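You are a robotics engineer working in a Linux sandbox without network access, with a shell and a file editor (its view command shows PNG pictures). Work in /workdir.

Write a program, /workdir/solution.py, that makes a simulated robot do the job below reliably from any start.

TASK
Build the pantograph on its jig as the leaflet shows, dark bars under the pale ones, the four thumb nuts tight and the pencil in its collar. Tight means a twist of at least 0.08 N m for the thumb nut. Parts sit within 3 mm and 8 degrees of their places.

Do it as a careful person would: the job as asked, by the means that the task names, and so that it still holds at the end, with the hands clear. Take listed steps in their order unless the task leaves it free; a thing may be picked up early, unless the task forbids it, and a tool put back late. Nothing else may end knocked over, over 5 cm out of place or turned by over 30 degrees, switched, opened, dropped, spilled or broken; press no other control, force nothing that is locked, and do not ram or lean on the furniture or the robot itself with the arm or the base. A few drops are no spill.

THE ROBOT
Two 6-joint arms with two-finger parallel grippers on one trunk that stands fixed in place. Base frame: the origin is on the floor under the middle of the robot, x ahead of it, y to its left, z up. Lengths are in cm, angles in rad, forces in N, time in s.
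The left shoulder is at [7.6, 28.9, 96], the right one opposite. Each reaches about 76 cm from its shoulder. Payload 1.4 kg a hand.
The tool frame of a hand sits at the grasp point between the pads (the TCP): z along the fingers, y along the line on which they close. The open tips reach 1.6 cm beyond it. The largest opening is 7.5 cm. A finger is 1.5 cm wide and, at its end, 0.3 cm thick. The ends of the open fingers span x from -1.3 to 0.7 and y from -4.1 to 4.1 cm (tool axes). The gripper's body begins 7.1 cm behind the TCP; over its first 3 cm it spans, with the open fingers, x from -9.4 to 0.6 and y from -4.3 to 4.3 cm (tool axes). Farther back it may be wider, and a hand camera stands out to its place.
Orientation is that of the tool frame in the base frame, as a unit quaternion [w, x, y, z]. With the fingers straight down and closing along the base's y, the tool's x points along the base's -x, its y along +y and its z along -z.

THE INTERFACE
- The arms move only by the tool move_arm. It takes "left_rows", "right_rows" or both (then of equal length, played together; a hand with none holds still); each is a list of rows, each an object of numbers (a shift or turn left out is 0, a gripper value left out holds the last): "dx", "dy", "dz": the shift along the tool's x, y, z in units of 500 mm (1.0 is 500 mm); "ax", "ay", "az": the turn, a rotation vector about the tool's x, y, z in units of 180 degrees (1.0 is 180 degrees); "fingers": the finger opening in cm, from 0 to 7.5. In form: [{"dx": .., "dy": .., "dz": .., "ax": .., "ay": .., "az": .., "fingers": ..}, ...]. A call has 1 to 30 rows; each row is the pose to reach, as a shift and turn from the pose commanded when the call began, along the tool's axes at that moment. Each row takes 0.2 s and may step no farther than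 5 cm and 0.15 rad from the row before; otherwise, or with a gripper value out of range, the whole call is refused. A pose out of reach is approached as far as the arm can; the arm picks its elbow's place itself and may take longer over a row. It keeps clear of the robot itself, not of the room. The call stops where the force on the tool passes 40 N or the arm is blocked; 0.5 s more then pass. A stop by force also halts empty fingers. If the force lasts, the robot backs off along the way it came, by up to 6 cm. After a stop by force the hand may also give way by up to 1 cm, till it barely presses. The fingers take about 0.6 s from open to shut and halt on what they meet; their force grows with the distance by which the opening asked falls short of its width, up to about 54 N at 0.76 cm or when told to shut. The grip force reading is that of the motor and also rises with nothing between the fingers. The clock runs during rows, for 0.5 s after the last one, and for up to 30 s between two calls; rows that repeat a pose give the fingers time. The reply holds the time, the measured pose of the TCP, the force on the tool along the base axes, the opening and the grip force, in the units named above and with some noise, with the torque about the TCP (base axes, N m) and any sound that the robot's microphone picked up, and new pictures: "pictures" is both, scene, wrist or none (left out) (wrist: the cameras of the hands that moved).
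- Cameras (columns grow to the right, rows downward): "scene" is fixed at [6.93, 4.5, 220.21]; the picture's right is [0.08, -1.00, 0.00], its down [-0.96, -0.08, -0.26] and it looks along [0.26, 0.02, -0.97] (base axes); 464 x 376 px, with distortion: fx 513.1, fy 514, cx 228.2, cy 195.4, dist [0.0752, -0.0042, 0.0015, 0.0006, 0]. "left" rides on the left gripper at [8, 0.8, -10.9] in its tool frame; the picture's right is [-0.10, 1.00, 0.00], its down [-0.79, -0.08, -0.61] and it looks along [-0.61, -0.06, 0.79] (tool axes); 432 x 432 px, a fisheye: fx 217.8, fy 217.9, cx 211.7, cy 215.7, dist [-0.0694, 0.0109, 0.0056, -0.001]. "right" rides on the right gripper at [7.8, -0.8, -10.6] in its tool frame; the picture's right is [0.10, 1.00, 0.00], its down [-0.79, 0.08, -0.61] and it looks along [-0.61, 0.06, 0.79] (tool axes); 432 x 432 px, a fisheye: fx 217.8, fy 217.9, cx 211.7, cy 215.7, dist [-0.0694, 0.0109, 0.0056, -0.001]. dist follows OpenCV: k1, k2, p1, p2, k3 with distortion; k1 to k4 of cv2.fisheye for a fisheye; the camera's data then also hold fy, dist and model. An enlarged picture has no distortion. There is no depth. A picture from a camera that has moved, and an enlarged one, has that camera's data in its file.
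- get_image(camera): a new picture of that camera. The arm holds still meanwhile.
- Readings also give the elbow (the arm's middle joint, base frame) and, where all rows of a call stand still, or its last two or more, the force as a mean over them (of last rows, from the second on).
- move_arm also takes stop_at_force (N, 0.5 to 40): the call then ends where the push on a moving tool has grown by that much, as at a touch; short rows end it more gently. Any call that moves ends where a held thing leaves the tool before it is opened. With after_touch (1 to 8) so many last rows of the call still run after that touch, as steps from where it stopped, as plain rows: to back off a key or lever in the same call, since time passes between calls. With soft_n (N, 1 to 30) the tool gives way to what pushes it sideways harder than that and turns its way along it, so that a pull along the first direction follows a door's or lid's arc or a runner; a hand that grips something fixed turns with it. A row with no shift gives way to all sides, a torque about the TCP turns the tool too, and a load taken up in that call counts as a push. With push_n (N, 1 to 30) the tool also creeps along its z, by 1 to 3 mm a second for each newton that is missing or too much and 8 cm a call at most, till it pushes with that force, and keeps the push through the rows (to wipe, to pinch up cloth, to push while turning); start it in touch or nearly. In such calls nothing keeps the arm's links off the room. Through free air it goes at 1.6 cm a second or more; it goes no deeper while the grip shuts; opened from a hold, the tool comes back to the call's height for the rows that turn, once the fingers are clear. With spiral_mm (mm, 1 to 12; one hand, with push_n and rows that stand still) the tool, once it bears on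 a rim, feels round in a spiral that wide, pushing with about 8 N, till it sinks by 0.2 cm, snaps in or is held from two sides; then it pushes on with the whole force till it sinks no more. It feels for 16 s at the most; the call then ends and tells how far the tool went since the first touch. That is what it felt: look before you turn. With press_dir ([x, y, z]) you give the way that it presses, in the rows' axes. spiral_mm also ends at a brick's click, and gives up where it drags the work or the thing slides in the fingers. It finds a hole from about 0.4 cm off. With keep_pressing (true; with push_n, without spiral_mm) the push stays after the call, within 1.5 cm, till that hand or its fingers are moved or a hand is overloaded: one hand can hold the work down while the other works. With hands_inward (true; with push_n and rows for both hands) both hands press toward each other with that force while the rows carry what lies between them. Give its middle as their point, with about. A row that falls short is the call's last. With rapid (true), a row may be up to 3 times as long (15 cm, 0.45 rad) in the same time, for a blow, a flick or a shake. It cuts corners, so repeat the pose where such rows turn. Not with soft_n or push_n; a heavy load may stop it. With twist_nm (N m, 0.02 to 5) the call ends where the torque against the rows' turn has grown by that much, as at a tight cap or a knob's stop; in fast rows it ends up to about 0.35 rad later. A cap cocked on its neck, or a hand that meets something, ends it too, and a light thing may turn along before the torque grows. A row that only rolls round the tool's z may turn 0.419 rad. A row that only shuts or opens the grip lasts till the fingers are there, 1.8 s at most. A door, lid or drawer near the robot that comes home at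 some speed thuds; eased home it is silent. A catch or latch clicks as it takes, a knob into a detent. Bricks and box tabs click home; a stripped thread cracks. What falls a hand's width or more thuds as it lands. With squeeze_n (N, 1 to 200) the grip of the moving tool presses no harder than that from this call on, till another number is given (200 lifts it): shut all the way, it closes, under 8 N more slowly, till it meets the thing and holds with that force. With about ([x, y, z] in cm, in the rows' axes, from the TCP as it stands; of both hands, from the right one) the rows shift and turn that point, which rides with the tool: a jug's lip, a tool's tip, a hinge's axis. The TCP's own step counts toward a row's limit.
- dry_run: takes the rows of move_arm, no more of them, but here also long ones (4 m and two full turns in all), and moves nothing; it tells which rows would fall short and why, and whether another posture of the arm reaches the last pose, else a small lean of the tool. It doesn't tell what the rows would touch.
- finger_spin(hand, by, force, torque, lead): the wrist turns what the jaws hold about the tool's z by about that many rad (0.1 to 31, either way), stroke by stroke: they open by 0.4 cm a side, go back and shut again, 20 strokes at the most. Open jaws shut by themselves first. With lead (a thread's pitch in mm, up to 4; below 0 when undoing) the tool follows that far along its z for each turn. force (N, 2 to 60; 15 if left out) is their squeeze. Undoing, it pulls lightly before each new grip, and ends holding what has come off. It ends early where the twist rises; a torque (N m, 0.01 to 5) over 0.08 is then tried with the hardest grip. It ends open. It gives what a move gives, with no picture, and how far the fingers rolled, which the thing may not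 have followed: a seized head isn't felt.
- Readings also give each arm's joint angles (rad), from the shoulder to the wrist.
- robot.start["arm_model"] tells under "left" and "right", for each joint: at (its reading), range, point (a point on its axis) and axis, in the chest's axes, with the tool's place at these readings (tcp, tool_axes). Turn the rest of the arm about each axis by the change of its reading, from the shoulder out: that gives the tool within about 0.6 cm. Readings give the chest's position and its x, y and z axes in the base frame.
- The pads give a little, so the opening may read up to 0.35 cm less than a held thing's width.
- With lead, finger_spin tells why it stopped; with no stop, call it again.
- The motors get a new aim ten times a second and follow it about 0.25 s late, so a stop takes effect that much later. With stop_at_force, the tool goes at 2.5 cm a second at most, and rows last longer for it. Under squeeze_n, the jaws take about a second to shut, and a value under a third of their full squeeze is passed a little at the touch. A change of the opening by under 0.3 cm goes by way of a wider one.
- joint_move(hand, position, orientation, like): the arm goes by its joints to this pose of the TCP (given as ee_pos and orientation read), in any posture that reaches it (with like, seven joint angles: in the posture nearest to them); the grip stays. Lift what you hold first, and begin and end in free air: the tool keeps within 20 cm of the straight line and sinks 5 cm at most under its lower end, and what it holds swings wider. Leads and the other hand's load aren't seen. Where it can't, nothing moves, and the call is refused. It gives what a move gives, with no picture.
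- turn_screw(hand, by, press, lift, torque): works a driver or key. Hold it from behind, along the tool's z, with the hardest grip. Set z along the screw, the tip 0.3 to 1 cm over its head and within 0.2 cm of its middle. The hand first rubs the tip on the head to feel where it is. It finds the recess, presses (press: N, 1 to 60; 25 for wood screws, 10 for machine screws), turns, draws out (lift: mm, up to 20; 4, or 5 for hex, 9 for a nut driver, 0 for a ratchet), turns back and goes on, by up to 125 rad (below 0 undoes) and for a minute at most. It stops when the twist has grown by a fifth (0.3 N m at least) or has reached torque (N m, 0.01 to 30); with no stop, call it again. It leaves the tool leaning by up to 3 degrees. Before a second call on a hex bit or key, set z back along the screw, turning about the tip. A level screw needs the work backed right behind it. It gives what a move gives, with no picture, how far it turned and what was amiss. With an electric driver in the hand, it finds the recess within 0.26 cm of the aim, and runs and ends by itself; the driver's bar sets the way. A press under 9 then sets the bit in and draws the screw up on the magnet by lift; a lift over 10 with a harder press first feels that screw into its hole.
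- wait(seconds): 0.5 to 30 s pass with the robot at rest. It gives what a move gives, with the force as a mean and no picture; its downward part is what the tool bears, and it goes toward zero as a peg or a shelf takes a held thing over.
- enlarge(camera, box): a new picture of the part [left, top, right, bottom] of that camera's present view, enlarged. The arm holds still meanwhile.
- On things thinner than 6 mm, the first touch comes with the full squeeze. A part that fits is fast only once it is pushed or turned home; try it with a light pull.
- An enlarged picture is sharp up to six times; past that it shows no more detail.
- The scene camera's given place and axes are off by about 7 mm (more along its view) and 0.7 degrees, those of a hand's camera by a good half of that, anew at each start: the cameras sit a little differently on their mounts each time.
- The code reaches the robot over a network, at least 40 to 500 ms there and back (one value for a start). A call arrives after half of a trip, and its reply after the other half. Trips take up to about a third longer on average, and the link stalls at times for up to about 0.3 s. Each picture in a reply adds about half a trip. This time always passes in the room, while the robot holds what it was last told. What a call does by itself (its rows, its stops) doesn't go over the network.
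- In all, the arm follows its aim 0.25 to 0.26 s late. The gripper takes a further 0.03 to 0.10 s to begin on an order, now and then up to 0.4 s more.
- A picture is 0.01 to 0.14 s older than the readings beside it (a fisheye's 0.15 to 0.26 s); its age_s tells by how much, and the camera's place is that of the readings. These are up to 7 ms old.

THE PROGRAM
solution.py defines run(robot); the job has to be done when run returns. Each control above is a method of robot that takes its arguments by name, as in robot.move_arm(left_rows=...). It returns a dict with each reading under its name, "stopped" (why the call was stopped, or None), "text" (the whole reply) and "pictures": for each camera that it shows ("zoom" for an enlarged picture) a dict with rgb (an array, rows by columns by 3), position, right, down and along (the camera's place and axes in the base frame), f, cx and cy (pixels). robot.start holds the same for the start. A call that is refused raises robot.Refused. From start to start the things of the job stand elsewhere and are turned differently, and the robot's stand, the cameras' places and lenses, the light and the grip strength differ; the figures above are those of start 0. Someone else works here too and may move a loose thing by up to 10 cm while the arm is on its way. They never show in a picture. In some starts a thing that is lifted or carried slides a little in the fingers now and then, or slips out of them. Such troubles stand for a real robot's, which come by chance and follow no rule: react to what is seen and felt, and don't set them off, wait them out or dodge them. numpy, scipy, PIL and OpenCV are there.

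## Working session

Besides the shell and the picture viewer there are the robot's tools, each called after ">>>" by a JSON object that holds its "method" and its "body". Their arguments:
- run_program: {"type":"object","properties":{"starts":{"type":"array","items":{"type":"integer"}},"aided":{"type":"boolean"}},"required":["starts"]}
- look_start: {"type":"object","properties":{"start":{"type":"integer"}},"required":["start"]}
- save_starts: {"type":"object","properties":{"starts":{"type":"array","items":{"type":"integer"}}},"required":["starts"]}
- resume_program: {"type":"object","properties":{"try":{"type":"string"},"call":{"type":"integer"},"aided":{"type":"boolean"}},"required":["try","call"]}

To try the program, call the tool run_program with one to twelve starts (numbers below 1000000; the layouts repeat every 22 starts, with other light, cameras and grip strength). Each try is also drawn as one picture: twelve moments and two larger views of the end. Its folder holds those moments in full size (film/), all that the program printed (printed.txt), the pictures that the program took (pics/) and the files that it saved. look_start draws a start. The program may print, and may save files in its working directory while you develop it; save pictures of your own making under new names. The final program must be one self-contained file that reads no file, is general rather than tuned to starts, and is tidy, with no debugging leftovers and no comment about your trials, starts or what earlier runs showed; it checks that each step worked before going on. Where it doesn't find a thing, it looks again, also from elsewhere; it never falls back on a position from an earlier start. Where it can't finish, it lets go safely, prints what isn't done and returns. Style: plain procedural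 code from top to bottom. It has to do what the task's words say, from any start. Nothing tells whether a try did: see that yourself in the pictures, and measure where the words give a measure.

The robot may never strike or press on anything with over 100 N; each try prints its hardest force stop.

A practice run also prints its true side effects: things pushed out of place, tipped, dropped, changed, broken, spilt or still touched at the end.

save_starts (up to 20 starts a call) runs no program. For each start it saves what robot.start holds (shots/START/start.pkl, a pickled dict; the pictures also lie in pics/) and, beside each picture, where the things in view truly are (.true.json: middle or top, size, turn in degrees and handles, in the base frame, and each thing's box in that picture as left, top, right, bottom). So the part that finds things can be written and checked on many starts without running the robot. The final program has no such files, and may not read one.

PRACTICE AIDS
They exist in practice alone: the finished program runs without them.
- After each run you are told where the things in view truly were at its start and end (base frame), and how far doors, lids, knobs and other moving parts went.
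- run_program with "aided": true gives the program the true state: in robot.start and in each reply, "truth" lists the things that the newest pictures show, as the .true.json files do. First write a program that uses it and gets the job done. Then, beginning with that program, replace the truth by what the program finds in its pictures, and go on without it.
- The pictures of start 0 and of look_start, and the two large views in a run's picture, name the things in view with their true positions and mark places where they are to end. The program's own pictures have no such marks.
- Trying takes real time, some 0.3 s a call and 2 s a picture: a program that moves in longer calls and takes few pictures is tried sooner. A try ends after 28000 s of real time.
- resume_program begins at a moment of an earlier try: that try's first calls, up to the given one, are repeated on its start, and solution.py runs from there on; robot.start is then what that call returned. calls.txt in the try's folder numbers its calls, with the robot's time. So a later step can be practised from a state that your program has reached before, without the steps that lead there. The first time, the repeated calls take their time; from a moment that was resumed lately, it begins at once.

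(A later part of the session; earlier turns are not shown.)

```bash
cd /workdir && cat src/45_move.py src/50_look.py src/55_find.py
```

```text
# ---------------------------------------------------------------- moving

FRICTION = np.radians([0.46, 1.2, 1.0, 0.85, 0.78, 0.85])    # by this much each joint trails its aim,
STRETCHED = np.radians([-0.13, 0.55, -0.2, 0, 0, 0])         # by this much more with the arm stretched out,
SAG = np.radians([0, 0.25, 0.2, 0, 0, 0])                    # and by this much the weight pulls it on
PLAY = np.radians([0.16, 0.1, 0.02, 0.17, 0.17, 0.2])        # how far a link trails its motor
JUMP = np.radians([0.12, 0.3, 0.3, 0.12, 0.1, 0.15])         # how inexact a small step of each joint is


def row_to(start, T, fingers):
    step = untwist(inv(start) @ T) / [50, 50, 50, np.pi, np.pi, np.pi]
    row = dict(zip(("dx", "dy", "dz", "ax", "ay", "az"), map(float, step)))
    return row if fingers is None else dict(row, fingers=float(np.clip(fingers, 0, 7.5)))


def send(hand, aims, **options):
    """Plays a list of (joint aims, finger opening or None), one row each unless a step is too long."""
    arm, rows = arms[hand], []
    last, longest = arm["aim"], 3 if options.get("rapid") else 1
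    for q, fingers in aims:
        poses = [chain(last + (q - last) * k / 4)[0] for k in range(5)]
        steps = np.array([difference(b, a) for a, b in zip(poses, poses[1:])]) * 4 / longest
        count = 1 + int(max(norm(steps[:, :3], axis=1).max() / 4.5, norm(steps[:, 3:], axis=1).max() / 0.14))
        rows += [(aim, chain(aim)[0], fingers) for aim in np.linspace(last, q, count + 1)[1:]]
        last = q
    cell["pictures"].clear()
    while rows:
        start = chain(arm["aim"])[0]
        count = len(list(itertools.takewhile(lambda row: norm(difference(row[1], start)[3:]) < 2.7, rows[:30])))
        part, rows = rows[:count], rows[count:]
        reply = cell["robot"].move_arm(**{hand + "_rows": [row_to(start, T, fingers) for _, T, fingers in part]}, **options)
        arm.update(aim=part[-1][0], driven=True)
        take_readings(reply)
        if reply["stopped"] or "out of reach" in reply["text"]:
            foreseen = "twist_nm" in options if reply["stopped"] else arm["adrift"]
            arm.update(aim=arm["joints"], adrift=True)
            expect(foreseen, reply["stopped"] or "a pose is out of reach")
            break
    return reply


def aim_anew(hand):
    """After a stop the robot's aim isn't known exactly; this sets it to where the arm is. For free air only."""
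    arm = arms[hand]
    if arm["adrift"]:
        x, y, z, w = Rotation.from_matrix(chain(arm["joints"])[0][:3, :3]).as_quat().tolist()
        reply = cell["robot"].joint_move(hand=hand, position=arm["readings"][hand + "_ee_pos"], orientation=[w, x, y, z],
                                         like=arm["readings"][hand + "_joint angles"])
        arm.update(aim=arm["joints"], adrift=False)
        take_readings(reply)


def follow(hand, path, fingers=None, touching=False, **options):
    """Leads the joints along a path of readings, aiming ahead of it by their friction.

    In free air, what they fall short at the end tells the friction for the next time.
    """
    arm, aims = arms[hand], []
    side = np.sign(arm["side"])
    for last, q in zip(path, path[1:]):
        moves = abs(q - last) > 3e-4
        turns = moves & (np.sign(q - last) != side)
        side = np.where(moves, np.sign(q - last), side)
        friction = side * np.where(side > 0, *arm["friction"]) * (FRICTION + STRETCHED * ramp(chain(q)[2][1], 7.5, 13))
        if not aims or (abs(q - last) * turns).max() > 0.01:
            aims.append((last - SAG + friction * np.where(moves, 0.85, 0.3), fingers))
        aims.append((q - SAG + friction * np.where(moves, 1, 0.3), fingers))
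    reply = send(hand, aims + aims[-1:] * 2 + [(path[-1] - SAG + 0.3 * friction, fingers)], **options)
    if not touching and not arm["adrift"]:
        short = np.clip(side * moves * (path[-1] - arm["joints"]) / FRICTION, -0.7, 0.7)
        arm["friction"] = np.clip(arm["friction"] + 0.45 * short * [side > 0, side < 0], [0.3, 0.6, 0.3, 0.3, 0.3, 0.3], 2.1)
    return reply


def through(hand, poses):
    """The joints' readings as the tool passes through some poses, without the first."""
    plain = np.array([joints_for(hand, T) for T in poses])
    return [joints_for(hand, T, side) for T, side in zip(poses[1:], np.sign(np.diff(plain, axis=0)))]


def straight(hand, start, end, step):
    change = difference(end, start)
    count = 1 + int(max(norm(change[:3]) / step, norm(change[3:]) / 0.1))
    return through(hand, [displaced(start, change * k / count) for k in range(count + 1)])


def glide(hand, *poses, step=1.5, **options):
    """Moves the tool through some poses on straight lines."""
    path = [arms[hand]["joints"]]
    for start, end in zip((where(hand),) + poses, poses):
        path += straight(hand, start, end, step)
    return follow(hand, path, **options)


def shut(hand, force):
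    send(hand, [(arms[hand]["aim"], 0)] * 2, squeeze_n=force)


def release(hand, opening):
    """Takes the strain out of the arm, then opens the fingers."""
    q = arms[hand]["joints"] - SAG
    send(hand, [(q, None), (q, opening)])


def raised(T, height):
    return shift(0, 0, height) @ T


def miss(hand, goal, point):
    """The shift of a point (tool frame) and the turn that would bring the tool to a pose; and each joint's share."""
    T = where(hand)
    twists = adjoint(shift(*-apply(T, point)) @ where(hand + " base")) @ chain(arms[hand]["joints"])[1]
    return difference(goal @ shift(*point), T @ shift(*point)), twists


def home_in(hand, goal, point, tolerance, above=0.0, tries=8):
    """Nudges the fewest joints till the tool has a pose. Tells how many tolerances it is still off.

    With above, it stays that much higher, at the place from which the shoulder alone lowers it to the pose.
    """
    arm = arms[hand]
    tolerance = np.r_[tolerance[:3], np.radians(tolerance[3:])]
    for attempt in range(tries + 1):
        error, J = miss(hand, goal, point)
        weigh = np.eye(6)
        if above:
            weigh[[0, 1, 3, 4], 2] = -J[[0, 1, 3, 4], 1] / J[2, 1]
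        error, J = (weigh @ error + [0, 0, above, 0, 0, 0]) / tolerance, weigh @ J / tolerance[:, None]
        best, change = error @ error - 0.3, None
        for chosen in itertools.product((0, 1), repeat=6):
            step = np.linalg.lstsq(J * chosen, error, rcond=1e-9)[0] * chosen
            cost = norm(error - J @ step) ** 2 + norm(J * chosen * JUMP) ** 2 * 0.4
            if cost < best:
                best, change = cost, step
        if abs(error).max() < 1 or change is None or attempt == tries:
            break
        change += (change != 0) * (arm["side"] - np.sign(change)) * arm["errors"][12:18]
        follow(hand, [arm["joints"], arm["joints"] + change])
    return abs(error).max()


def lower_by_shoulder(hand, depth):
    """Lowers the tool while friction keeps all other joints just where they are."""
    arm, lever = arms[hand], -miss(hand, where(hand), (0, 0, 1))[1][2, 1]
    end = aim = arm["joints"][1] + depth / lever
    for _ in range(3):
        q = arm["joints"]
        follow(hand, list(np.linspace(q, np.r_[q[0], aim, q[2:]], 4)), touching=True)
        if (end - arm["joints"][1]) * lever < 0.2:
            break
        aim += min(end - arm["joints"][1], 0.01)


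def rock(hand):
    """Rocks the wrist while the shoulder presses lightly, so that a part slides off the edge it has met."""
    middle = arms[hand]["aim"] + FRICTION * [0, 0.95, 0, 0, 0, 0]
    swing = (FRICTION + np.radians(1.3)) * [0, 0, 0, 1, 1, 1]
    rates = 2 * np.pi / np.array([1, 1, 1, 6, 4, 9])
    send(hand, [(middle + swing * np.sin(rates * k) * min(1, k / 5, (18 - k) / 6), None) for k in range(19)])


# ---------------------------------------------------------------- looking

SEEN, SEEN_IN_HAND = 0.35, 0.25    # the share of a thing's edges that must be met for it to count as seen


def shape_of(name):
    kind = things[name]["kind"]
    if kind == "hand":
        return hand_shape(round(arms[name]["opening"], 2))
    return SHAPES.get("held post" if kind == "post" and things[name]["carrier"] in arms else kind)


def picture(hand, box=None):
    """What a hand's camera sees, or a box of that enlarged, once the arm has come to rest."""
    if not cell["pictures"]:
        time.sleep(0.25)
    if (hand, box) not in cell["pictures"]:
        robot = cell["robot"]
        reply = robot.enlarge(camera=hand, box=list(box)) if box else robot.get_image(camera=hand)
        cell["pictures"][hand, box] = reply["pictures"]["zoom" if box else hand]
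    return cell["pictures"][hand, box]


def close_up(hand, place, radius):
    """An enlarged picture round a place in the base frame, in a list that is empty if it is out of view."""
    lens = cell["robot"].start["pictures"][hand]
    point = apply(inv(where(hand + " camera")), place)
    pixel, size = project(lens, point), np.array(lens["rgb"].shape[1::-1])
    if point[2] < 1 or not in_picture(lens, pixel):
        return []
    half = np.clip(lens["f"] * radius / norm(point) / size[0], 1 / 12, 1 / 4) * size
    middle = np.clip(pixel, half, size - half)
    return [picture(hand, tuple(np.r_[middle - half, middle + half].astype(int).tolist()))]


def match(hand, name, pics, moved=0.0):
    """Fits a thing to pictures. Gives the share of its edges that are met, and what could be learnt."""
    frame, H = relation(name, hand + " camera")
    view = unit(frame[:3, 3]) @ frame[:3, :3]
    noise = spread(0.012, 0.012, 0.012, 0.1, 0.1, 0.05)
    if things[name]["kind"] in ("jig", *BARS):
        noise[:3, :3] += np.outer(view, view) * (0.003 * norm(frame[:3, 3])) ** 2
    else:
        noise += block_diag(np.outer(view, view) * (0.01 * norm(frame[:3, 3])) ** 2, np.eye(3) * 0.007 ** 2)
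    before = H @ cell["doubt"] @ H.T + noise + moved
    to_camera = inv(where(hand + " camera"))
    others = [(shape_of(body), to_camera @ where(body)) for body in things if body != name and shape_of(body)]
    found, after, met = fit(pics, frame, [(shape_of(name), pose())], others, before) if pics else (frame, before, 0.0)
    return met, (H, before, untwist(inv(frame) @ found), after)


def at_pads(name, hand, doubt):
    """A covariance given along the tool's axes between the fingertips, in a part's frame."""
    to_part = adjoint(where(hand, name) @ shift(0, 0, 1.2))
    return to_part @ doubt @ to_part.T


def stray(name):
    """The doubt about a thing that may have slid in the fingers, sit high on the jig or have been nudged."""
    thing = things[name]
    if thing["carrier"] in arms:
        return at_pads(name, thing["carrier"], spread(0.15, 0.01, 0.15, 0.3, 3, 0.3))
    if thing["carrier"] == "jig":
        return spread(0.04, 0.04, 0.25, 1.5, 1.5, 0.5)
    if name == "jig":
        return spread(0.2, 0.2, 0.01, 0.02, 0.02, 0.7)
    return along_axes(where(name), spread(0.2, 0.2, 0.03, 0.5, 0.5, 3))


def observe(hand, name, pics, strays=(0, 1, 4)):
    """Learns a thing's pose from pictures, allowing that it has moved if it fits clearly better so. Is it seen?"""
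    fits = []
    for size in strays:
        moved = stray(name) * size ** 2
        met, lesson = match(hand, name, pics, moved)
        surprise = lesson[2] @ inv(lesson[1]) @ lesson[2]
        fits.append((met - 0.09 * len(fits) - 0.004 * max(surprise - 20, 0), moved, lesson))
    score, moved, lesson = max(fits, key=lambda option: option[0])
    seen = score > (SEEN_IN_HAND if things[name]["carrier"] in arms else SEEN)
    if seen:
        loosen(name, moved)
        learn(*lesson)
    return seen


def pictures_of(hand, name):
    """The pictures that show a thing best from where a hand is."""
    kind = things[name]["kind"]
    if kind == "jig":
        return [picture(hand)] + close_up(hand, where(name)[:3, 3], 16)
    if kind in BARS:
        near = np.clip(where(hand, name)[0, 3], -PITCH / 2, PITCH / 2) * (len(BARS[kind]) > 2)
        return [picture(hand)] + close_up(hand, apply(where(name), (near, 0, BAR)), 8)
    height, radius = {"post": (2.2, 3.2), "nut": (0.8, 2.6)}.get(kind, (4.5, 5.5))
    return close_up(hand, apply(where(name), (0, 0, height)), radius)


def look_at(hand, name, **options):
    return observe(hand, name, pictures_of(hand, name), **options)


def look_round(hand, point=None):
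    """Takes the hand's bearings from the jig, with a close-up of one point, and notes where the table is bare."""
    pics = close_up(hand, apply(where("jig"), [*POINTS[point], BOARD]), 3.5) if point else []
    seen = observe(hand, "jig", [picture(hand)] + pics)
    if seen:
        maps, weight = from_above(hand, TABLE)
        cell["table"] += [maps["table"] * weight, weight]
    return seen


# ---------------------------------------------------------------- finding things

GRID, CORNER, CELLS = 0.25, np.array([5.0, -85.0]), (320, 680)    # a map of the table, seen from above
PLACES = CORNER + GRID * np.moveaxis(np.indices(CELLS), 0, 2)

# How things look from above: their material, and the length, width and height of the patch that it makes.
PATCHES = {"jig": ("wood", 37, 23, BOARD), "long dark bar": ("dark", 24.9, 2, BAR), "long pale bar": ("wood", 24.9, 2, BAR),
           "short dark bar": ("dark", 13.7, 2, BAR), "short pale bar": ("wood", 13.7, 2, BAR),
           "pencil in block": ("red", 4, 0.8, 6.5), "pencil": ("red", 7, 0.7, 0.4),
           "post": ("black", 2.6, 1.8, 1.1), "nut": ("brass", 2, 2, 1.0)}
LOOKOUTS = [(0, 0), (0, -28), (0, 28), (-14, -12), (-14, 12), (12, -14), (12, 14), (-14, -36), (12, -36), (-14, 40), (12, 40)]


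def map_cells(points):
    return tuple(np.clip(np.round((points[..., :2] - CORNER) / GRID), 0, np.subtract(CELLS, 1)).astype(int).T)


def paint(image, corners, value):
    """Fills the convex outline of some places on a map."""
    cv2.fillConvexPoly(image, cv2.convexHull(np.round((corners[:, 1::-1] - CORNER[::-1]) / GRID).astype(np.int32)), value)


def disc(radius):
    return cv2.getStructuringElement(cv2.MORPH_ELLIPSE, (2 * round(radius / GRID) + 1,) * 2)


def onto_level(eye, points, level):
    """Where the lines of sight through some points meet a level."""
    return eye + (points - eye) * (eye[2] - level) / np.maximum(eye[2] - points[..., 2:], 0.3)


def ramp(x, nothing, full):
    return np.clip((x - nothing) / (full - nothing), 0, 1)


def from_above(hand, level):
    """Maps of the materials that a hand's camera sees, and of how well it sees each place past the known things."""
    pic, camera = picture(hand), where(hand + " camera")
    eye = camera[:3, 3]
    pixels = project(pic, apply(inv(camera), np.dstack([PLACES, np.full(CELLS, level)])))
    slant = np.arctan2(norm(PLACES - eye[:2], axis=2), eye[2] - level)
    covered = np.zeros(CELLS, np.uint8)
    for name in filter(shape_of, things):
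        for body in shape_of(name)["solids"][name == "jig":]:
            paint(covered, onto_level(eye, apply(where(name), body["corners"]), level), 1)
    weight = in_picture(pic, pixels) * ramp(slant, 1.15, 0.7) * (cv2.dilate(covered, disc(0.4)) == 0)
    logs = np.log(sample(pic["rgb"], pixels) + 10.0)
    seen = logs[in_picture(pic, pixels) & (slant < 1.45)]
    if len(seen) < 100:
        return dict.fromkeys(("table", *(patch[0] for patch in PATCHES.values())), 0 * weight), 0 * weight
    lightest = seen[seen[:, 2] > np.percentile(seen[:, 2], 97) - 0.3]
    unclipped = lightest[lightest[:, 0] <= max(np.log(255), np.percentile(lightest[:, 0], 10))]
    red, green, blue = np.moveaxis(logs - np.median(unclipped, 0), 2, 0)
    light, warmth, yellow = (red + green + blue) / 3, red - blue, 2 * green - red - blue
    dark = ramp(warmth, 0.1, 0.25) * ramp(light, -0.3, -0.5) * ramp(yellow, 0.05, -0.08)
    return dict(table=ramp(warmth, 0.25, 0.12) * ramp(light, -0.65, -0.45), dark=dark,
                wood=ramp(warmth, 0.12, 0.25) * ramp(red, -0.8, -0.5) * ramp(yellow, -0.15, -0.03) * (1 - dark),
                black=ramp(light, -0.55, -1.0) * ramp(warmth, 0.4, 0.2),
                brass=ramp(warmth, 0.55, 0.8) * ramp(yellow, -0.05, 0.15),
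                red=ramp(warmth, 0.3, 0.6) * ramp(yellow, -0.22, -0.4)), weight


def patches(hand, kind):
    """Places on the lines of sight to patches that look like a thing, with their directions; the best first."""
    material, length, width, height = PATCHES[kind]
    level = TABLE + height + (kind in BARS)
    maps, weight = from_above(hand, level)
    image, ground = maps[material] * (weight > 0), np.maximum(maps["table"], maps["wood"] * (material != "wood"))
    layers = np.float32([image, (1 - ground) * (weight > 0), np.maximum(image, (weight == 0) * ("short" in kind))])
    rim = 2.0 if kind == "jig" else 1.0
    size = round((np.hypot(length, width) / 2 + 3) / GRID)
    x, y = np.mgrid[-size:size + 1, -size:size + 1] * GRID
    yaws = np.linspace(0, np.pi, int(min(2.5 * length, 60)), endpoint=False)
    scores = []
    for yaw in yaws:
        past, beside = abs(x * np.cos(yaw) + y * np.sin(yaw)) - length / 2, abs(y * np.cos(yaw) - x * np.sin(yaw)) - width / 2
        out = np.maximum(past, beside)
        inside, near, far, ends = (area / area.sum() for area in (
            out <= 0, abs(out / rim - 0.6) < 0.4, abs(out - 1.6) < 0.6, (beside < -0.2) & (abs(past - 1.7) < 0.8)))
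        kernels = (inside - near, -0.5 * far, -1.6 * ends * (kind in BARS))
        scores.append(sum(cv2.filter2D(layer, -1, kernel) for layer, kernel in zip(layers, kernels) if kernel.any()))
    best, found = np.max(scores, 0), []
    if kind != "jig":
        best[(weight < 0.4) | on_board(PLACES) & (material == "wood")] = 0
    least = 0.52 if kind == "jig" else 0.44 if kind in BARS else 0.3
    while best.max() > least and len(found) < (8 if kind in ("post", "nut") else 2):
        at = np.unravel_index(best.argmax(), CELLS)
        found.append((np.r_[PLACES[at], level], yaws[np.argmax([score[at] for score in scores])]))
        best[norm(PLACES - PLACES[at], axis=2) < (2.4 if kind in ("post", "nut") else max(4, width / 2))] = 0
    return found


def on_board(places, margin=0.0):
    jig = where("jig")
    return (abs((places[..., :2] - jig[:2, 3]) @ jig[:2, :2]) < np.subtract([18.5, 11.5], margin)).all(-1)


def guesses(kind, eye, place, yaw):
    """The poses that a thing may have if it makes a patch at a place, and the doubt about each."""
    height = PATCHES[kind][3]
    if kind == "jig" or kind in BARS:
        doubt = spread(50, 50, 0.01, 0.05, 0.05, 5) if kind == "jig" else spread(50, 50, 1, 1, 1, 3)
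        turns = (0, np.pi) if kind in ("jig", "long pale bar") else (0,)
        return [(upright(place - [0, 0, height], yaw + turn), doubt) for turn in turns]
    level = TABLE + BOARD * on_board(onto_level(eye, place, TABLE + BOARD + height))
    foot = onto_level(eye, place, level + height) - [0, 0, height]
    poses = []
    for rest in RESTS[kind]:
        turns = range(0, 360, 30) if abs(rest[2, 2]) < 0.5 else (0, 30, 60) if kind == "post" else (0,)
        poses += [upright(foot, yaw + np.radians(turn)) @ rest for turn in turns]
    return [(T, along_axes(T, spread(50, 50, 0.02, 0.2, 0.2, 10))) for T in poses]


def suppose(hand, name, kind, T, doubt):
    """Puts a thing into the belief, on the line of sight from a hand's camera."""
    put(name, kind, None, T, doubt)
    frame = where(name, hand + " camera")
    view = unit(frame[:3, 3]) @ frame[:3, :3]
    across = 1.5 if kind == "jig" else 0.3 if kind in ("post", "nut") else 0.6
    tell(name, hand + " camera", frame, block_diag(np.eye(3) * across ** 2 + np.outer(view, view) * 1e3, np.eye(3) * 10))


def identify(hand, name, kind, place, yaw):
    """Takes a close look at a patch and, if it is the thing, keeps that in the belief."""
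    options = guesses(kind, where(hand + " camera")[:3, 3], place, yaw)
    earlier = things.get(name)
    suppose(hand, name, kind, *options[0])
    pics, shares = pictures_of(hand, name), []
    for option in options:
        suppose(hand, name, kind, *option)
        shares.append(match(hand, name, pics)[0] - 0.08 * (option[0][2, 2] < 0.5))
    suppose(hand, name, kind, *options[np.argmax(shares)])
    if max(shares) > 0.48 and observe(hand, name, pics, (0,)):
        return True
    if earlier:
        put(name, kind, None, earlier["pose"], spread(1, 1, 0.01, 0.05, 0.05, 2))
    else:
        del things[name]
    return False


def missing():
    """The parts that aren't known to be anywhere, as pairs of a name and a kind."""
    parts = [(bar, bar) for bar in sorted(BARS)] + [("pencil", "pencil in block"), ("pencil", "pencil")]
    parts += [(f"{kind} {k}", kind) for kind in ("post", "nut") for k in range(len(SOCKETS))]
    return [(name, kind) for name, kind in parts if name not in things]


def discover(hand):
    """Looks for all missing parts in a hand's view."""
    for kind in dict.fromkeys(kind for _, kind in missing()):
        for place, yaw in patches(hand, kind):
            name = next((name for name, other in missing() if other == kind), None)
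            if name and identify(hand, name, kind, place, yaw) and kind == "pencil in block":
                put("block", "block", name, pose(), spread(0.1, 0.1, 0.01, 0.1, 0.1, 0.1))
                hand_over("block", None, 0)
                things[name]["kind"] = "pencil"
                hand_over(name, None, spread(0.05, 0.05, 0.03, 1, 1, 0), raised(where(name), 0.5))


def overlook(place, hand=None):
    """Brings the camera of the nearer hand to where it sees the table round a place. Gives the hand."""
    hand = hand or min(HANDS, key=lambda hand: norm(place - arms[hand]["base"][:2, 3]))
    base = arms[hand]["base"][:2, 3]
    away = np.clip(place, [25, -60], [70, 60]) - base
    tip = base + unit(away) * np.clip(norm(away) - 6, 26, 48)
    park(other(hand))
    travel(hand, pinch([*tip, TABLE + 19], np.arctan2(away[1], away[0]), 0.3), None if arms[hand]["holds"] else 7.5)
    return hand


def find_jig(near):
    for offset, by in itertools.product(LOOKOUTS[:5], (None, *HANDS)):
        if by is None or offset == (0, 0):
            hand = overlook(near + offset, by)
            if any(identify(hand, "jig", "jig", place, yaw) for place, yaw in patches(hand, "jig")):
                return hand
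    raise Mishap("the jig isn't to be seen")


def search(near, found):
    """Looks over the table from one place after another till found() holds."""
    for offset in LOOKOUTS:
        if found():
            break
        hand = overlook(near + offset)
        look_round(hand)
        discover(hand)
```

```bash
cd /workdir && cat src/60_plan.py src/90_run.py
```

```text
# ---------------------------------------------------------------- planning

PLATE = (18.0, 48.0)    # how far ahead and aside the gripper must keep from the plate that the arms stand on
TILTS = np.radians([0, 8, 16, 22, 28, 33, 38, 42, 46, -15])


def relief(without, margin, farthest=0.0):
    """The heights of all that stands about, widened by a margin; the leaflet is a slope behind the work."""
    bodies = [apply(where(name), body["corners"]) for name, thing in things.items()
              if thing["kind"] in SHAPES and name not in without and thing["carrier"] not in arms
              for body in SHAPES[thing["kind"]]["solids"]]
    heights = np.full(CELLS, TABLE, np.float32)
    for corners in sorted(bodies, key=lambda corners: corners[:, 2].max()):
        paint(heights, corners, corners[:, 2].max())
    foot = max(where("jig")[0, 3] + 15 if "jig" in things else 0, farthest + 2.5)
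    return np.maximum(cv2.dilate(heights, disc(margin)), TABLE + 2.5 * (PLACES[..., 0] - foot))


@functools.cache
def hand_points(opening):
    """Points on the fingers, and a little outside the gripper's body and its camera."""
    points = [(x, side * (opening / 2 + y), z) for side in (-1, 1) for z in np.arange(1.55, -6.5, -0.5)
              for x in np.linspace(0.55 + 0.1 * (1.55 - z), -0.75 - 1.15 * (1.55 - z), int(7 - 2 * z))
              for y in (0, 0.25 + 0.3 * (1.55 - z))]
    points += box(np.arange(-10, 1.6, 0.7), np.arange(-5.25, 5.3, 0.7), [-5.8])
    points += box(np.arange(1.5, 7, 0.7), np.arange(-2.1, 2.2, 0.7), [-9.5])
    points += box(np.arange(7, 10.6, 0.7), np.arange(-2.1, 2.2, 0.7), [-9.8, -13])
    points = np.array(points + box([-12, -4], [-4, 4], [-14, -22]))
    return points[points[:, 0] + points[:, 2] < np.where(points[:, 2] < -9, -0.6, 9)]


def headroom(points, heights):
    return (points[:, 2] - heights[map_cells(points)]).min()


def pinch(tip, yaw, tilt):
    """The tool's pose with the fingertips at a place, leaning back by tilt from straight down."""
    x = -0.1 + 0.65 * np.clip(tilt / 0.7, -1, 1)
    lowest = ((0.55 if tilt > 0 else -0.75) - x) * np.sin(tilt)
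    return upright(np.add(tip, [0, 0, lowest]), yaw) @ pose(rotation([0, np.pi - tilt, 0])) @ shift(-x, 0, -1.6)


def backed(hand, T, height, back=None):
    """A pose raised, and drawn a little toward the arm's base."""
    away = T[:2, 3] - arms[hand]["base"][:2, 3]
    back = height * np.clip((norm(away) - 35) / 80, 0, 0.3) if back is None else back
    return shift(*(-back * unit(away)), height) @ T


def turns_of(kind):
    """The turns that leave a part looking the same."""
    count = {"post": 4, "nut": 24, "pencil": 24, "long pale bar": 1}.get(kind, 2)
    return [upright((0, 0, 0), 2 * np.pi * k / count) for k in range(count)]


def grips_of(kind, rests):
    """Poses of the tool in a part's frame, for a part that is upright or rests in one of these ways."""
    if kind in BARS:
        places = (0, -2.5, 2.5) if "short" in kind else (-8.4, -5.6, -2.8, 2.8, 5.6, 8.4)
        yaws = (0, np.pi) if kind == "long pale bar" else (0,)
        return [pinch((x, 0, 0.06), yaw, tilt) for x in places for yaw in yaws for tilt in TILTS]
    height = {"post": 1.25, "nut": 0.35, "pencil": 6.0}[kind]
    grips = [pinch((0, 0, height), 0, tilt) for tilt in TILTS]
    grips += [upright((0, 0, 0), yaw) @ pinch((-0.35 * (kind == "nut"), 0, height), 0, tilt)
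              for yaw in np.radians([0, 5, 10] if kind == "nut" else [0]) for tilt in np.radians([49, 51, 53, 54.5, 58])]
    if kind == "post":
        grips += [pinch((0, 0, BLOCK + 0.25), yaw, tilt)
                  for yaw in np.radians([22, 45, 68]) for tilt in np.radians([0, 22, 38, 44, 51])]
    place = {"post": (0.5, 0, 0.3), "nut": (0, 0, 0.25), "pencil": (1, 0, 0.06)}[kind]
    return grips + [inv(rest) @ pinch(place, yaw, tilt) for rest in rests if rest[2, 2] < 0.5
                    for yaw in (0, np.pi) for tilt in np.radians([-40, -32, 0, 20, 35, 50])]


def by_stud(kind, grip):
    return kind == "post" and grip[2, 3] > BLOCK + 1.3


def stance_cost(hand, T, opening, maps):
    """How awkward a pose of the tool is; endless if it is out of reach or the hand would hit something."""
    if T[2, 2] > -0.4 or norm(T[:2, 3] - arms[hand]["base"][:2, 3]) > 76:
        return np.inf
    q = joints_for(hand, T)
    if leeway(q) < -0.05:
        return np.inf
    spare = min(leeway(q), leeway(joints_for(hand, backed(hand, T, 8))))
    points = apply(T, hand_points(opening))
    room = headroom(points, maps[0])
    on_robot = (points[:, 0] + 0.4 * np.maximum(hand_points(opening)[:, 0], 0) < PLATE[0]) & (abs(points[:, 1]) < PLATE[1])
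    if spare < -0.05 or room < -0.6 or (on_robot & (points[:, 2] < arms[hand]["base"][2, 3])).any():
        return np.inf
    return (1.5 * lean(T) ** 2 + 0.4 * q[5] ** 2 + 1.5 * (q[4] - np.pi / 2) ** 2 + 20 * max(0.3 - spare, 0) ** 2
            + 1.5 * (headroom(points, maps[1]) < -0.05) + 15 * (spare < 0) + (25 - 60 * room) * (room < -0.05))


def surroundings(name, T):
    return [relief([name], margin, T[0, 3]) for margin in (0.25, 1.0)]


def best_stance(hand, kind, T, grip, maps):
    """The cost of holding a part in a pose with a grip, and the turn of the part that suits best."""
    return min(((stance_cost(hand, T @ turn @ grip, WIDTHS[kind] + 1.4, maps), turn) for turn in turns_of(kind)),
               key=lambda option: option[0])


def stances(kind, grips, T, maps):
    """For each hand and grip, the cost of holding a part in a pose, and the turn of the part that suits best."""
    costs, turns = zip(*[best_stance(hand, kind, T, grip, maps) for hand in HANDS for grip in grips])
    return np.array(costs), turns


def resting_places(name, rests):
    """Yields poses in which a part can be laid on the bare table or board, the handiest for both arms first."""
    kind, heights = things[name]["kind"], relief([name], 1.5)
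    votes, views = cell["table"]
    bare = cv2.erode((votes > 0.5 * views + 0.1).astype(np.uint8), disc(1.0)) > 0
    outline = SHAPES[kind]["edges"][::5, :3]
    sockets = apply(where("jig"), [[*POINTS[socket], 0] for socket in SOCKETS])
    options = [(np.hypot(max(x, 30) - 6, abs(y) + 30) + 0.1 * abs(x - 30) + 6 * abs(np.cos(yaw)) * (kind in BARS), x, y, yaw, k)
               for x in range(24, 60) for y in range(-36, 37, 2) for k, rest in enumerate(rests)
               for yaw in np.radians(range(0, 360 // len(turns_of(kind)), 15) if abs(rest[2, 2]) > 0.5 else range(0, 360, 30))]
    taken = []
    for _, x, y, yaw, k in sorted(options):
        points = apply(upright((x, y, 0), yaw) @ rests[k], outline)
        under, board = map_cells(points), on_board(points, 1.5).all()
        clear = norm(sockets[:, None, :2] - points[:, :2], axis=2).min() > 2.5 if board else bare[under].all()
        if clear and heights[under].max() < TABLE + BOARD * board + 0.15:
            key = np.array([x, y, 8 * yaw, 9 * k])
            if all(norm(key - earlier) >= 3 for earlier in taken):
                taken.append(key)
                yield upright((x, y, TABLE + BOARD * board), yaw) @ rests[k]


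def plan_move(name, goal):
    """The hand and grip to take a part with, and where to set it down for another grip if that serves better."""
    kind, start = things[name]["kind"], where(name)
    rests = [rest for rest in RESTS[kind] if rest[2, 2] > start[2, 2] - 0.8]
    grips = grips_of(kind, rests)
    options = list(itertools.product(HANDS, range(len(grips))))
    extra = np.array([0.02 * grips[k][0, 3] ** 2 + 3 * by_stud(kind, grips[k]) + 1.5 * cell["used"].get((name, hand, k), 0)
                      for hand, k in options])
    at_start, turns = stances(kind, grips, start, surroundings(name, start))
    at_goal = stances(kind, grips, goal, surroundings(name, goal))[0]
    at_goal += [6 * lean(grips[k]) ** 2 + 8 * by_stud(kind, grips[k]) for _, k in options]
    places, maps = resting_places(name, rests), surroundings(name, pose())
    stops, between, onward = [None], np.zeros((0, len(options))), at_goal[None]
    for enough in (4, 15, 15, 30, 30, 30) if np.isfinite(at_start.min()) and np.isfinite(at_goal.min()) else ():
        if (at_start + extra + onward).min() < enough:
            break
        for T in itertools.islice(places, 14 * len(rests)):
            stops.append(T)
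            between = np.vstack([between, stances(kind, grips, T, maps)[0]])
        for _ in range(4):
            from_stop = 2 + (between + extra + onward.min(0)).min(1)
            onward = np.vstack([at_goal, between + from_stop[:, None]])
    costs = at_start + extra + onward
    stop, option = np.unravel_index(costs.argmin(), costs.shape)
    hand, k = options[option]
    return dict(cost=costs.min(), name=name, hand=hand, grip=turns[option] @ grips[k], stop=stops[stop], key=(name, hand, k))


def travel(hand, T, fingers=None):
    """Takes the tool to a pose in free air, no higher over the things between than is safe."""
    arm, start = arms[hand], where(hand)
    points = hand_points(4.0)
    if arm["holds"]:
        points = np.r_[points, apply(where(arm["holds"], hand), shape_of(arm["holds"])["edges"][::3, :3])]
    heights = relief([], 2.0, max(apply(U, points[points[:, 2] > 0])[:, 0].max() for U in (start, T)))
    routes = []
    for rise, back in itertools.product((0, 2, 4, 7, 10, 14), (0, 2, 6, 12)):
        top = max(start[2, 3], T[2, 3]) + rise
        vias = [backed(hand, U, top - U[2, 3], back * (norm(U[:2, 3] - arm["base"][:2, 3]) > 30 + back)) for U in (start, T)]
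        a, b = (joints_for(hand, via) for via in vias)
        swing = list(np.linspace(a, b, 2 + int(abs(b - a).max() / 0.08)))
        room = min(headroom(apply(tool_at(hand, q, np.zeros(6)), points), heights) for q in swing)
        cost = rise + 0.5 * back + 100 * max(1.5 - room, 0) + 1e4 * max(-min(leeway(a), leeway(b)), 0)
        routes.append((cost, vias, swing))
    _, vias, swing = min(routes, key=lambda route: route[0])
    path = [arm["joints"]]
    for q in straight(hand, start, vias[0], 3) + swing[1:-1] + straight(hand, vias[1], vias[1], 3) + straight(hand, vias[1], T, 3):
        if abs(q - path[-1]).max() > 0.01:
            path.append(q)
    follow(hand, path + [joints_for(hand, T)] * (len(path) == 1), fingers)


def parking(hand):
    """A pose up and out to a hand's own side."""
    side = 1 if hand == "left" else -1
    return pinch(arms[hand]["base"][:3, 3] + [18, 10 * side, -2], 0.4 * side, 0)


def park(hand):
    if norm(difference(parking(hand), where(hand))[:3]) > 4:
        travel(hand, parking(hand))


def other(hand):
    return HANDS[1 - HANDS.index(hand)]


# ---------------------------------------------------------------- the job

def calibrate(hand):
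    """Looks at the fingers and the jig from three places, which tells the errors of an arm and its camera."""
    park(other(hand))
    away = where("jig")[:2, 3] - arms[hand]["base"][:2, 3]
    for reach, height, yaw, opening in ((-14, 18, 0, 6.0), (-8, 14, 0.7, 3.0), (-12, 13, -0.7, 4.5)):
        place = arms[hand]["base"][:2, 3] + unit(away) * np.clip(norm(away) + reach, 24, 56 + reach)
        travel(hand, pinch([*place, TABLE + height], np.arctan2(away[1], away[0]) + yaw, 0.2), opening)
        observe(hand, hand, close_up(hand, apply(where(hand), (0, 0, -1)), 2.5 + opening / 2), (0,))
        expect(look_round(hand) or look_at(hand, "jig") or yaw, "the jig isn't where it was")


def survey():
    for hand in HANDS:
        aim_anew(hand)
        glide(hand, parking(hand), step=4)
    find_jig(np.array([48.0, 0.0]))
    for hand in HANDS:
        calibrate(hand)
    search(where("jig")[:2, 3], lambda: not missing())


def clear_hands():
    """Sees what the hands still hold, and lifts them out of the work."""
    for hand, arm in arms.items():
        low = where(hand)[2, 3] < TABLE + 12
        if arm["holds"]:
            shut(hand, 200)
            if arm["opening"] < 0.25:
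                forget(arm["holds"])
                arm["holds"] = None
        elif low:
            release(hand, min(arm["opening"] + 1.4, max(arm["opening"], 3.8)))
        if low:
            glide(hand, raised(where(hand), 3), backed(hand, where(hand), 7), touching=True)
        aim_anew(hand)


def take_stock():
    """Checks from above where the jig is and that the uppermost parts on it are in place; seeks what was lost."""
    hand = overlook(where("jig")[:2, 3])
    if not look_at(hand, "jig"):
        hand = find_jig(where("jig")[:2, 3])
    for k, step in enumerate(STEPS):
        if step in cell["mounted"] and not any(set(step[1]) & set(later[1]) for later in STEPS[k + 1:] if later in cell["mounted"]):
            hand = confirm(hand, step)
    if "last seen" in cell:
        search(cell.pop("last seen"), lambda: not missing())


def undone():
    return [step for step in STEPS if step not in cell["mounted"]
            or (step[0] == "nut" and cell["mounted"][step] not in cell["tight"])]


def attempt(action, *arguments):
    """Does something and tells whether it worked."""
    try:
        action(*arguments)
    except (Mishap, cell["robot"].Refused) as trouble:
        print("Trouble:", str(trouble).split(";")[0])
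        say("TROUBLE", trouble)
        return False
    return True


def build():
    tries = dict.fromkeys(STEPS, 0)
    while undone() and tries[undone()[0]] < 12:
        step = undone()[0]
        tries[step] += 1
        if not attempt(tighten if step in cell["mounted"] else mount, step) or not undone():
            any(attempt(clear_hands) and attempt(take_stock) for _ in range(4))


def run(robot):
    begin(robot)
    if any(attempt(survey) for _ in range(3)):
        build()
    for hand, arm in arms.items():
        if arm["holds"] and not attempt(lay_down, hand):
            attempt(clear_hands)
        attempt(park, hand)
    for kind, points in undone():
        print("Not done:", kind, "at", " and ".join(points))
```

```bash
cd /workdir && cat src/70_work.py
```

```text
# ---------------------------------------------------------------- picking and placing

def grips_well(hand, width):
    return -min(0.45, 0.6 * width) < arms[hand]["opening"] - width < 0.15


def keep_in_sight(hand, name):
    if not look_at(hand, name):
        forget(name)
        raise Mishap(name + " isn't where it was")


def pick(hand, name, grip, cost):
    kind = things[name]["kind"]
    park(other(hand))
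    travel(hand, backed(hand, where(name) @ grip, 8), WIDTHS[kind] + 1.5)
    look_round(hand)
    keep_in_sight(hand, name)
    expect(stance_cost(hand, where(name) @ grip, WIDTHS[kind] + 1.4, surroundings(name, where(name))) < cost + 45,
           name + " can't be taken this way")
    glide(hand, raised(where(name) @ grip, {"post": 3.6, "pencil": 3.0}.get(kind, 2.2)))
    keep_in_sight(hand, name)
    glide(hand, raised(where(name) @ grip, 0.1), step=0.7)
    look_at(hand, name)
    home_in(hand, where(name) @ grip, (0, 0, 1.2), (0.18, 0.18, 0.12, 2, 2, 3), tries=4)
    shut(hand, 200)
    expect(grips_well(hand, 0.6 if by_stud(kind, grip) else WIDTHS[kind]), name + " isn't in the fingers")
    hand_over(name, hand, at_pads(name, hand, spread(0.07, 0.3, 0.04, 3, 0.7, 5)))
    tell(name, hand, inv(grip), at_pads(name, hand, spread(9, 0.06, 9, 0.7, 90, 1)))
    arms[hand].update(holds=name, tries=0)
    glide(hand, raised(where(hand), 5 if kind == "pencil" else 3), step=1.0, touching=True)
    expect(arms[hand]["opening"] > 0.25, name + " has slipped out")
    look_at(hand, name)


def withdraw(hand):
    glide(hand, raised(where(hand), 2), backed(hand, where(hand), 5))
    aim_anew(hand)
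    look_round(hand)


def let_go(hand):
    release(hand, WIDTHS[things[arms[hand]["holds"]]["kind"]] + 1.4)
    arms[hand]["holds"] = None


def lay_down(hand, place=None):
    """Sets down what a hand holds at a place or, if that doesn't suit, wherever there is room."""
    name = arms[hand]["holds"]
    kind, maps = things[name]["kind"], surroundings(name, pose())
    for T in itertools.chain([] if place is None else [place], itertools.islice(resting_places(name, RESTS[kind][:2]), 150)):
        cost, turn = best_stance(hand, kind, T, where(hand, name), maps)
        if cost < (np.inf if T is place else 15):
            break
    else:
        raise Mishap("no room to set down " + name)
    T = T @ turn
    travel(hand, backed(hand, T @ where(hand, name), 4))
    look_round(hand)
    look_at(hand, name)
    glide(hand, raised(T @ where(hand, name), 1.0))
    glide(hand, raised(T @ where(hand, name), -0.3), step=0.4, touching=True)
    hand_over(name, None, along_axes(T, spread(0.1, 0.1, 0.2, 3, 3, 2)))
    tell(name, None, T, along_axes(T, spread(9, 9, 0.02, 0.2, 0.2, 90)))
    let_go(hand)
    withdraw(hand)
    keep_in_sight(hand, name)


# ---------------------------------------------------------------- mounting

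def seat_of(kind, points):
    """A part's place on the jig; for a nut, where it rests on its thread."""
    a, b = POINTS[points[0]], POINTS[points[-1]]
    heights = {"post": SOCKET_FLOOR, "nut": NUT_LOOSE, "pencil": BOARD}
    height = heights.get(kind, SOCKET_FLOOR + BLOCK + BAR * ("pale" in kind))
    return upright([*(a + b) / 2, height], np.arctan2(*(b - a)[::-1]))


def off_seat(name, points):
    """How far, at the most, a part is beside and above its seat."""
    kind = things[name]["kind"]
    holes = np.array([[(k - (len(points) - 1) / 2) * PITCH, 0, 0] for k in range(len(points))])
    T, seat = where(name, "jig"), seat_of(kind, points)
    off = apply(T, holes * np.sign(T[:3, 0] @ seat[:3, 0])) - apply(seat, holes)
    return norm(off[:, :2], axis=1).max(), off[:, 2].max()


def studs_under(kind, points):
    return [] if kind == "post" else [cell["mounted"]["post", (point,)] for point in points if point in SOCKETS]


def entry(kind, points, seat):
    """The pose of a part where it just begins to go into its seat (a pose on the jig), or over its studs."""
    T = where("jig") @ seat
    if kind == "post":
        return raised(T, BOARD - SOCKET_FLOOR - 0.03)
    if kind == "pencil":
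        return pose(T[:3, :3], apply(where("long pale bar"), (PITCH, 0, 1.5)))
    tops = np.array([apply(where(post), (0, 0, STUD)) for post in studs_under(kind, points)])
    places = apply(where("jig"), [[*POINTS[point], 0] for point in points if point in SOCKETS])
    a, b = tops[-1] - tops[0], places[-1] - places[0]
    turn = np.arctan2(np.cross(b, a)[2], a @ b)
    return upright(tops.mean(0), turn) @ shift(*-places.mean(0)[:2], -T[2, 3]) @ T


def insert(hand, name, points, seat):
    """Brings a held part into its seat; where it meets an edge, it is rocked, or lifted and set in anew."""
    kind, studs = things[name]["kind"], studs_under(things[name]["kind"], points)
    tolerance, above, stages, play = {
        "post": ((0.06, 0.06, 0.15, 1.5, 1.5, 2), 0.45, (0,), 0.3),
        "nut": ((0.06, 0.06, 0.15, 1.5, 1.5, 20), 0.35, (0,), 0.2),
        "pencil": ((0.1, 0.1, 0.2, 1, 1, 20), 0.9, (2.2, 0.6), 0.4)}.get(
        kind, ((0.05, 0.05, 0.15, 1.0, 1.0, 0.45), 0.4, (1.0, 0), 0.4))
    middle = np.mean([POINTS[point] for point in points if point in SOCKETS or kind == "pencil"], 0)
    middle = apply(inv(seat), [*middle, seat[2, 3]])
    socket = points[0] if kind == "post" else None

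    def goal(aside=(0, 0)):
        away = seat_place - arms[hand]["base"][:2, 3]
        return shift(*(aside[0] * unit(away) + aside[1] * unit(away)[::-1] * [-1, 1]), 0) @ entry(kind, points, seat) @ where(hand, name)

    def sinks(aside, height):
        depth = entry(kind, points, seat)[2, 3] - (where("jig") @ seat)[2, 3] - height
        glide(hand, raised(goal(aside), -depth - 0.35), step=0.3, touching=True)
        say('stage', height, np.round(off_seat(name, points), 2), state(hand))
        if off_seat(name, points)[1] > height + 0.7 * play:
            rock(hand)
        if height == stages[-1]:
            loosen("jig", 0.02 * stray("jig"))
            look_round(hand)
            if kind in BARS:
                look_at(hand, name)
        beside, over = off_seat(name, points)
        say('sunk', height, np.round([beside, over], 2), state(hand), truth_near(kind, where(name)[:3, 3]))
        return beside < 0.45 and over < height + play

    seat_place = (where("jig") @ seat)[:2, 3]
    travel(hand, backed(hand, goal(), 3.5))
    for aside in ((0, 0), (-0.05, 0), (0.1, 0), (0, 0.1), (0, -0.1), (-0.15, 0)):
        loosen(name, 0.04 * stray(name))
        expect(look_round(hand, socket), "the jig isn't where it was")
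        expect(look_at(hand, name), name + " has moved in the fingers")
        for post in studs:
            loosen(post, spread(0.02, 0.02, 0.01, 0.5, 0.5, 1))
            look_at(hand, post, strays=(0,))
        if kind == "pencil":
            observe(hand, "long pale bar", close_up(hand, entry(kind, points, seat)[:3, 3], 4), (0,))
        expect(leeway(joints_for(hand, goal())) > -0.08, "the seat is out of reach with this grip")
        glide(hand, raised(goal(aside), above + 1.0))
        glide(hand, raised(goal(aside), above + 0.1), step=0.5)
        look_round(hand, socket)
        if kind in BARS:
            look_at(hand, name)
        for _ in range(3):
            before = arms[hand]["aim"]
            home_in(hand, goal(aside), apply(where(name, hand), middle), tolerance, above, 5)
            if before is arms[hand]["aim"]:
                break
            look_round(hand)
        lower_by_shoulder(hand, apply(where(name), middle)[2] - entry(kind, points, seat)[2, 3] + 0.3)
        say('lowered', aside, difference(where(name), entry(kind, points, seat)), state(hand))
        if all(sinks(aside, height) for height in stages):
            return
        glide(hand, raised(where(hand), goal()[2, 3] + above + 1.0 - where(hand)[2, 3]), backed(hand, goal(), 3.5),
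              step=0.5, touching=True)
    raise Mishap(name + " doesn't go in")


def confirm(hand, step):
    """Checks, if need be from further places, that a mounted part sits in its seat; if not, it counts as loose."""
    name, seen = cell["mounted"][step], False
    place = (where("jig") @ seat_of(*step))[:2, 3]
    for offset in (None, (0, 0), (-6, 14), (-6, -14)):
        if offset:
            hand = overlook(place + offset)
            look_round(hand)
        if look_at(hand, name):
            seen = True
            beside, over = off_seat(name, step[1])
            say('confirm', name, np.round([beside, over], 2), truth_near(step[0], where(name)[:3, 3]))
            if beside < 0.45 and over < 0.4:
                return hand
    del cell["mounted"][step]
    if seen:
        hand_over(name, None, stray(name) / 4)
    else:
        forget(name)
    raise Mishap(name + " isn't in its seat")


def forget_all_near(name):
    """Drops a part and the loose ones round it from the belief, so that they get a closer look."""
    loose = [part for part, thing in things.items() if thing["kind"] in WIDTHS and thing["carrier"] is None]
    for part in [part for part in loose if part != name and norm(where(part, name)[:3, 3]) < 12] + [name]:
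        forget(part)


def mount(step):
    """Takes a part one move further toward its seat."""
    kind, points = step
    seat = seat_of(kind, points)
    hand = next((hand for hand in HANDS if arms[hand]["holds"]), None)
    if hand is None:
        def loose():
            return [name for name, thing in things.items() if thing["kind"] == kind and thing["carrier"] is None]

        search(where("jig")[:2, 3], loose)
        expect(loose(), f"no {kind} is to be seen")
        plan = min((plan_move(name, where("jig") @ seat) for name in loose()), key=lambda plan: plan["cost"])
        say('PLAN', step, plan['key'], round(plan['cost'], 1), 'tilt', np.degrees(lean(where(plan['name']) @ plan['grip'])).round(), plan['grip'][:3, 3], None if plan['stop'] is None else untwist(plan['stop']))
        if not np.isfinite(plan["cost"]):
            forget_all_near(plan["name"])
            raise Mishap(f"no {kind} can be brought to its seat")
        cell["used"][plan["key"]] = cell["used"].get(plan["key"], 0) + 1
        hand = plan["hand"]
        pick(hand, plan["name"], plan["grip"], plan["cost"])
        if plan["stop"] is not None:
            return lay_down(hand, plan["stop"])
    name, place = arms[hand]["holds"], where("jig") @ seat
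    park(other(hand))
    cost, turn = best_stance(hand, kind, place, where(hand, name), surroundings(name, place))
    arms[hand]["tries"] += 1
    if things[name]["kind"] != kind or not np.isfinite(cost) or (arms[hand]["tries"] > 2 and kind != "pencil"):
        return lay_down(hand)
    insert(hand, name, points, seat @ turn)
    let_go(hand)
    doubts = {"post": spread(0.04, 0.04, 0.01, 0.2, 0.2, 1.5), "nut": spread(0.06, 0.06, 0.05, 1, 1, 1),
              "pencil": spread(0.12, 0.12, 0.05, 1.5, 1.5, 1)}
    put(name, kind, "jig", seat @ turn, doubts.get(kind, spread(0.06, 0.06, 0.03, 0.5, 0.2, 0.3)))
    cell["mounted"][step] = name
    withdraw(hand)
    confirm(hand, step)


# ---------------------------------------------------------------- the nuts

FIRM = 0.23      # N m: a reading of the twist that is well over 0.08 even with the joints' friction taken off
ASTRIDE = 5.0    # the opening of the fingers between two strokes


def stroke_plan(name, post):
    """The hand, its tilt and the first and last yaw of the best stroke that it can turn a nut by."""
    place = where(name)[:2, 3]
    maps = [relief([name, post], 0.5)] * 2
    strokes = []
    for hand, tilt in itertools.product(HANDS, TILTS):
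        away = place - arms[hand]["base"][:2, 3]
        yaws = np.arctan2(away[1], away[0]) + np.radians(np.arange(120, -121, -4))
        poses = [pinch([*place, TABLE + NUT_TIGHT + 0.35], yaw, tilt) for yaw in yaws]
        clear = [stance_cost(hand, T, ASTRIDE, maps) < 15 for T in poses]
        for bend, worth in ((0.2, 1.0), (0.05, 0.55)):
            free = [leeway(joints_for(hand, T) - [0, 0, bend, 0, 0, 0]) > 0.03 for T in poses]
            for usable, run in itertools.groupby(zip(np.logical_and(clear, free), yaws), lambda pair: pair[0]):
                run = [yaw for _, yaw in run]
                if usable and len(run) > 5:
                    strokes.append((worth * (run[0] - run[-1]) * (1 - 0.8 * abs(tilt)), hand, tilt, run[0], run[-1]))
    expect(strokes, name + " can't be turned where it is")
    return max(strokes)[1:]


def tighten(step):
    """Turns a nut stroke by stroke till it is down on the bar and resists, then tries it with twice the twist asked."""
    name = cell["mounted"][step]
    hand, tilt, first, last = stroke_plan(name, studs_under(*step)[0])
    say('strokes', hand, np.degrees([tilt, first, last]))

    def gap():
        return where(name, "jig")[2, 3] - NUT_TIGHT

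    def at(yaw, height=0.0):
        return pinch([*where(name)[:2, 3], where("jig")[2, 3] + NUT_TIGHT + 0.55 + height], yaw, tilt)

    def approach():
        travel(hand, backed(hand, at(first), 4), ASTRIDE)
        expect(look_round(hand) and look_at(hand, name), name + " isn't to be seen on its post")
        glide(hand, at(first, 1.8), at(first, 0.1), step=0.8)
        look_round(hand)
        look_at(hand, name)

    def swing(start, end, pace, dip, **options):
        yaws = np.linspace(start, end, 2 + int(abs(end - start) / pace))
        poses = [at(yaw, -dip * min(abs(yaw - start), 1)) for yaw in yaws]
        return follow(hand, [arms[hand]["joints"]] + through(hand, poses), rapid=True, **options)

    def turn(end, pace, squeeze, torque):
        """Grips, turns till a torque is reached, lets go and goes back. Tells how the stroke ended."""
        if norm(difference(at(first), where(hand))[:3]) > 1.5:
            approach()
        home_in(hand, at(first), (0, 0, 1.2), (0.25, 0.25, 0.2, 2.5, 2.5, 20), tries=3)
        shut(hand, squeeze)
        expect(grips_well(hand, WIDTHS["nut"]), name + " isn't between the fingers")
        reply = swing(first, end, min(pace, 0.22 / (1 + 1.2 * abs(tilt))), 0.15, touching=True, twist_nm=torque)
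        held = grips_well(hand, WIDTHS["nut"])
        turned = (first - yaw_of(where(hand)[:, 1:]) + np.pi / 2 + 0.5) % (2 * np.pi) - 0.5
        say('turned', round(turned, 2), gap().round(2), difference(where(hand), at(first - turned))[:3].round(2), state(hand), reply[hand + '_ft_torque'], reply[hand + '_finger_force'], truth_near('nut', where(name)[:3, 3]))
        release(hand, ASTRIDE)
        drop = np.clip(gap(), 0, THREAD * max(turned, 0) / (2 * np.pi))
        hand_over(name, "jig", spread(0.015, 0.015, drop / 2, 0.3, 0.3, 0), raised(where(name), -drop))
        loosen("jig", 0.005 * stray("jig"))
        if held and not reply["stopped"] and reply[hand + "_ft_torque"][2] < FIRM:
            swing(first - turned, first, 0.36 / (1 + 3 * abs(tilt)), 0)
            return "free"
        withdraw(hand)
        return "firm" if held and "torque" in (reply["stopped"] or "torque") else "slipped"

    park(other(hand))
    for stroke in range(int(55 / (first - last)) + 3):
        if stroke % 4 == 3:
            look_round(hand)
            look_at(hand, name)
        ending = turn(last, 0.22, 22, 0.2) if gap() > 0.3 else turn(last, 0.14, 38, 0.11)
        tight = ending != "free" and gap() < 0.25 and any(turn(max(first - 0.6, last), 0.11, 45, 0.16) == "firm" for _ in range(3))
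        if tight:
            break
    else:
        withdraw(hand)
    confirm(hand, step)
    expect(tight and gap() < 0.3, name + " isn't tight yet")
    cell["tight"].add(name)
```

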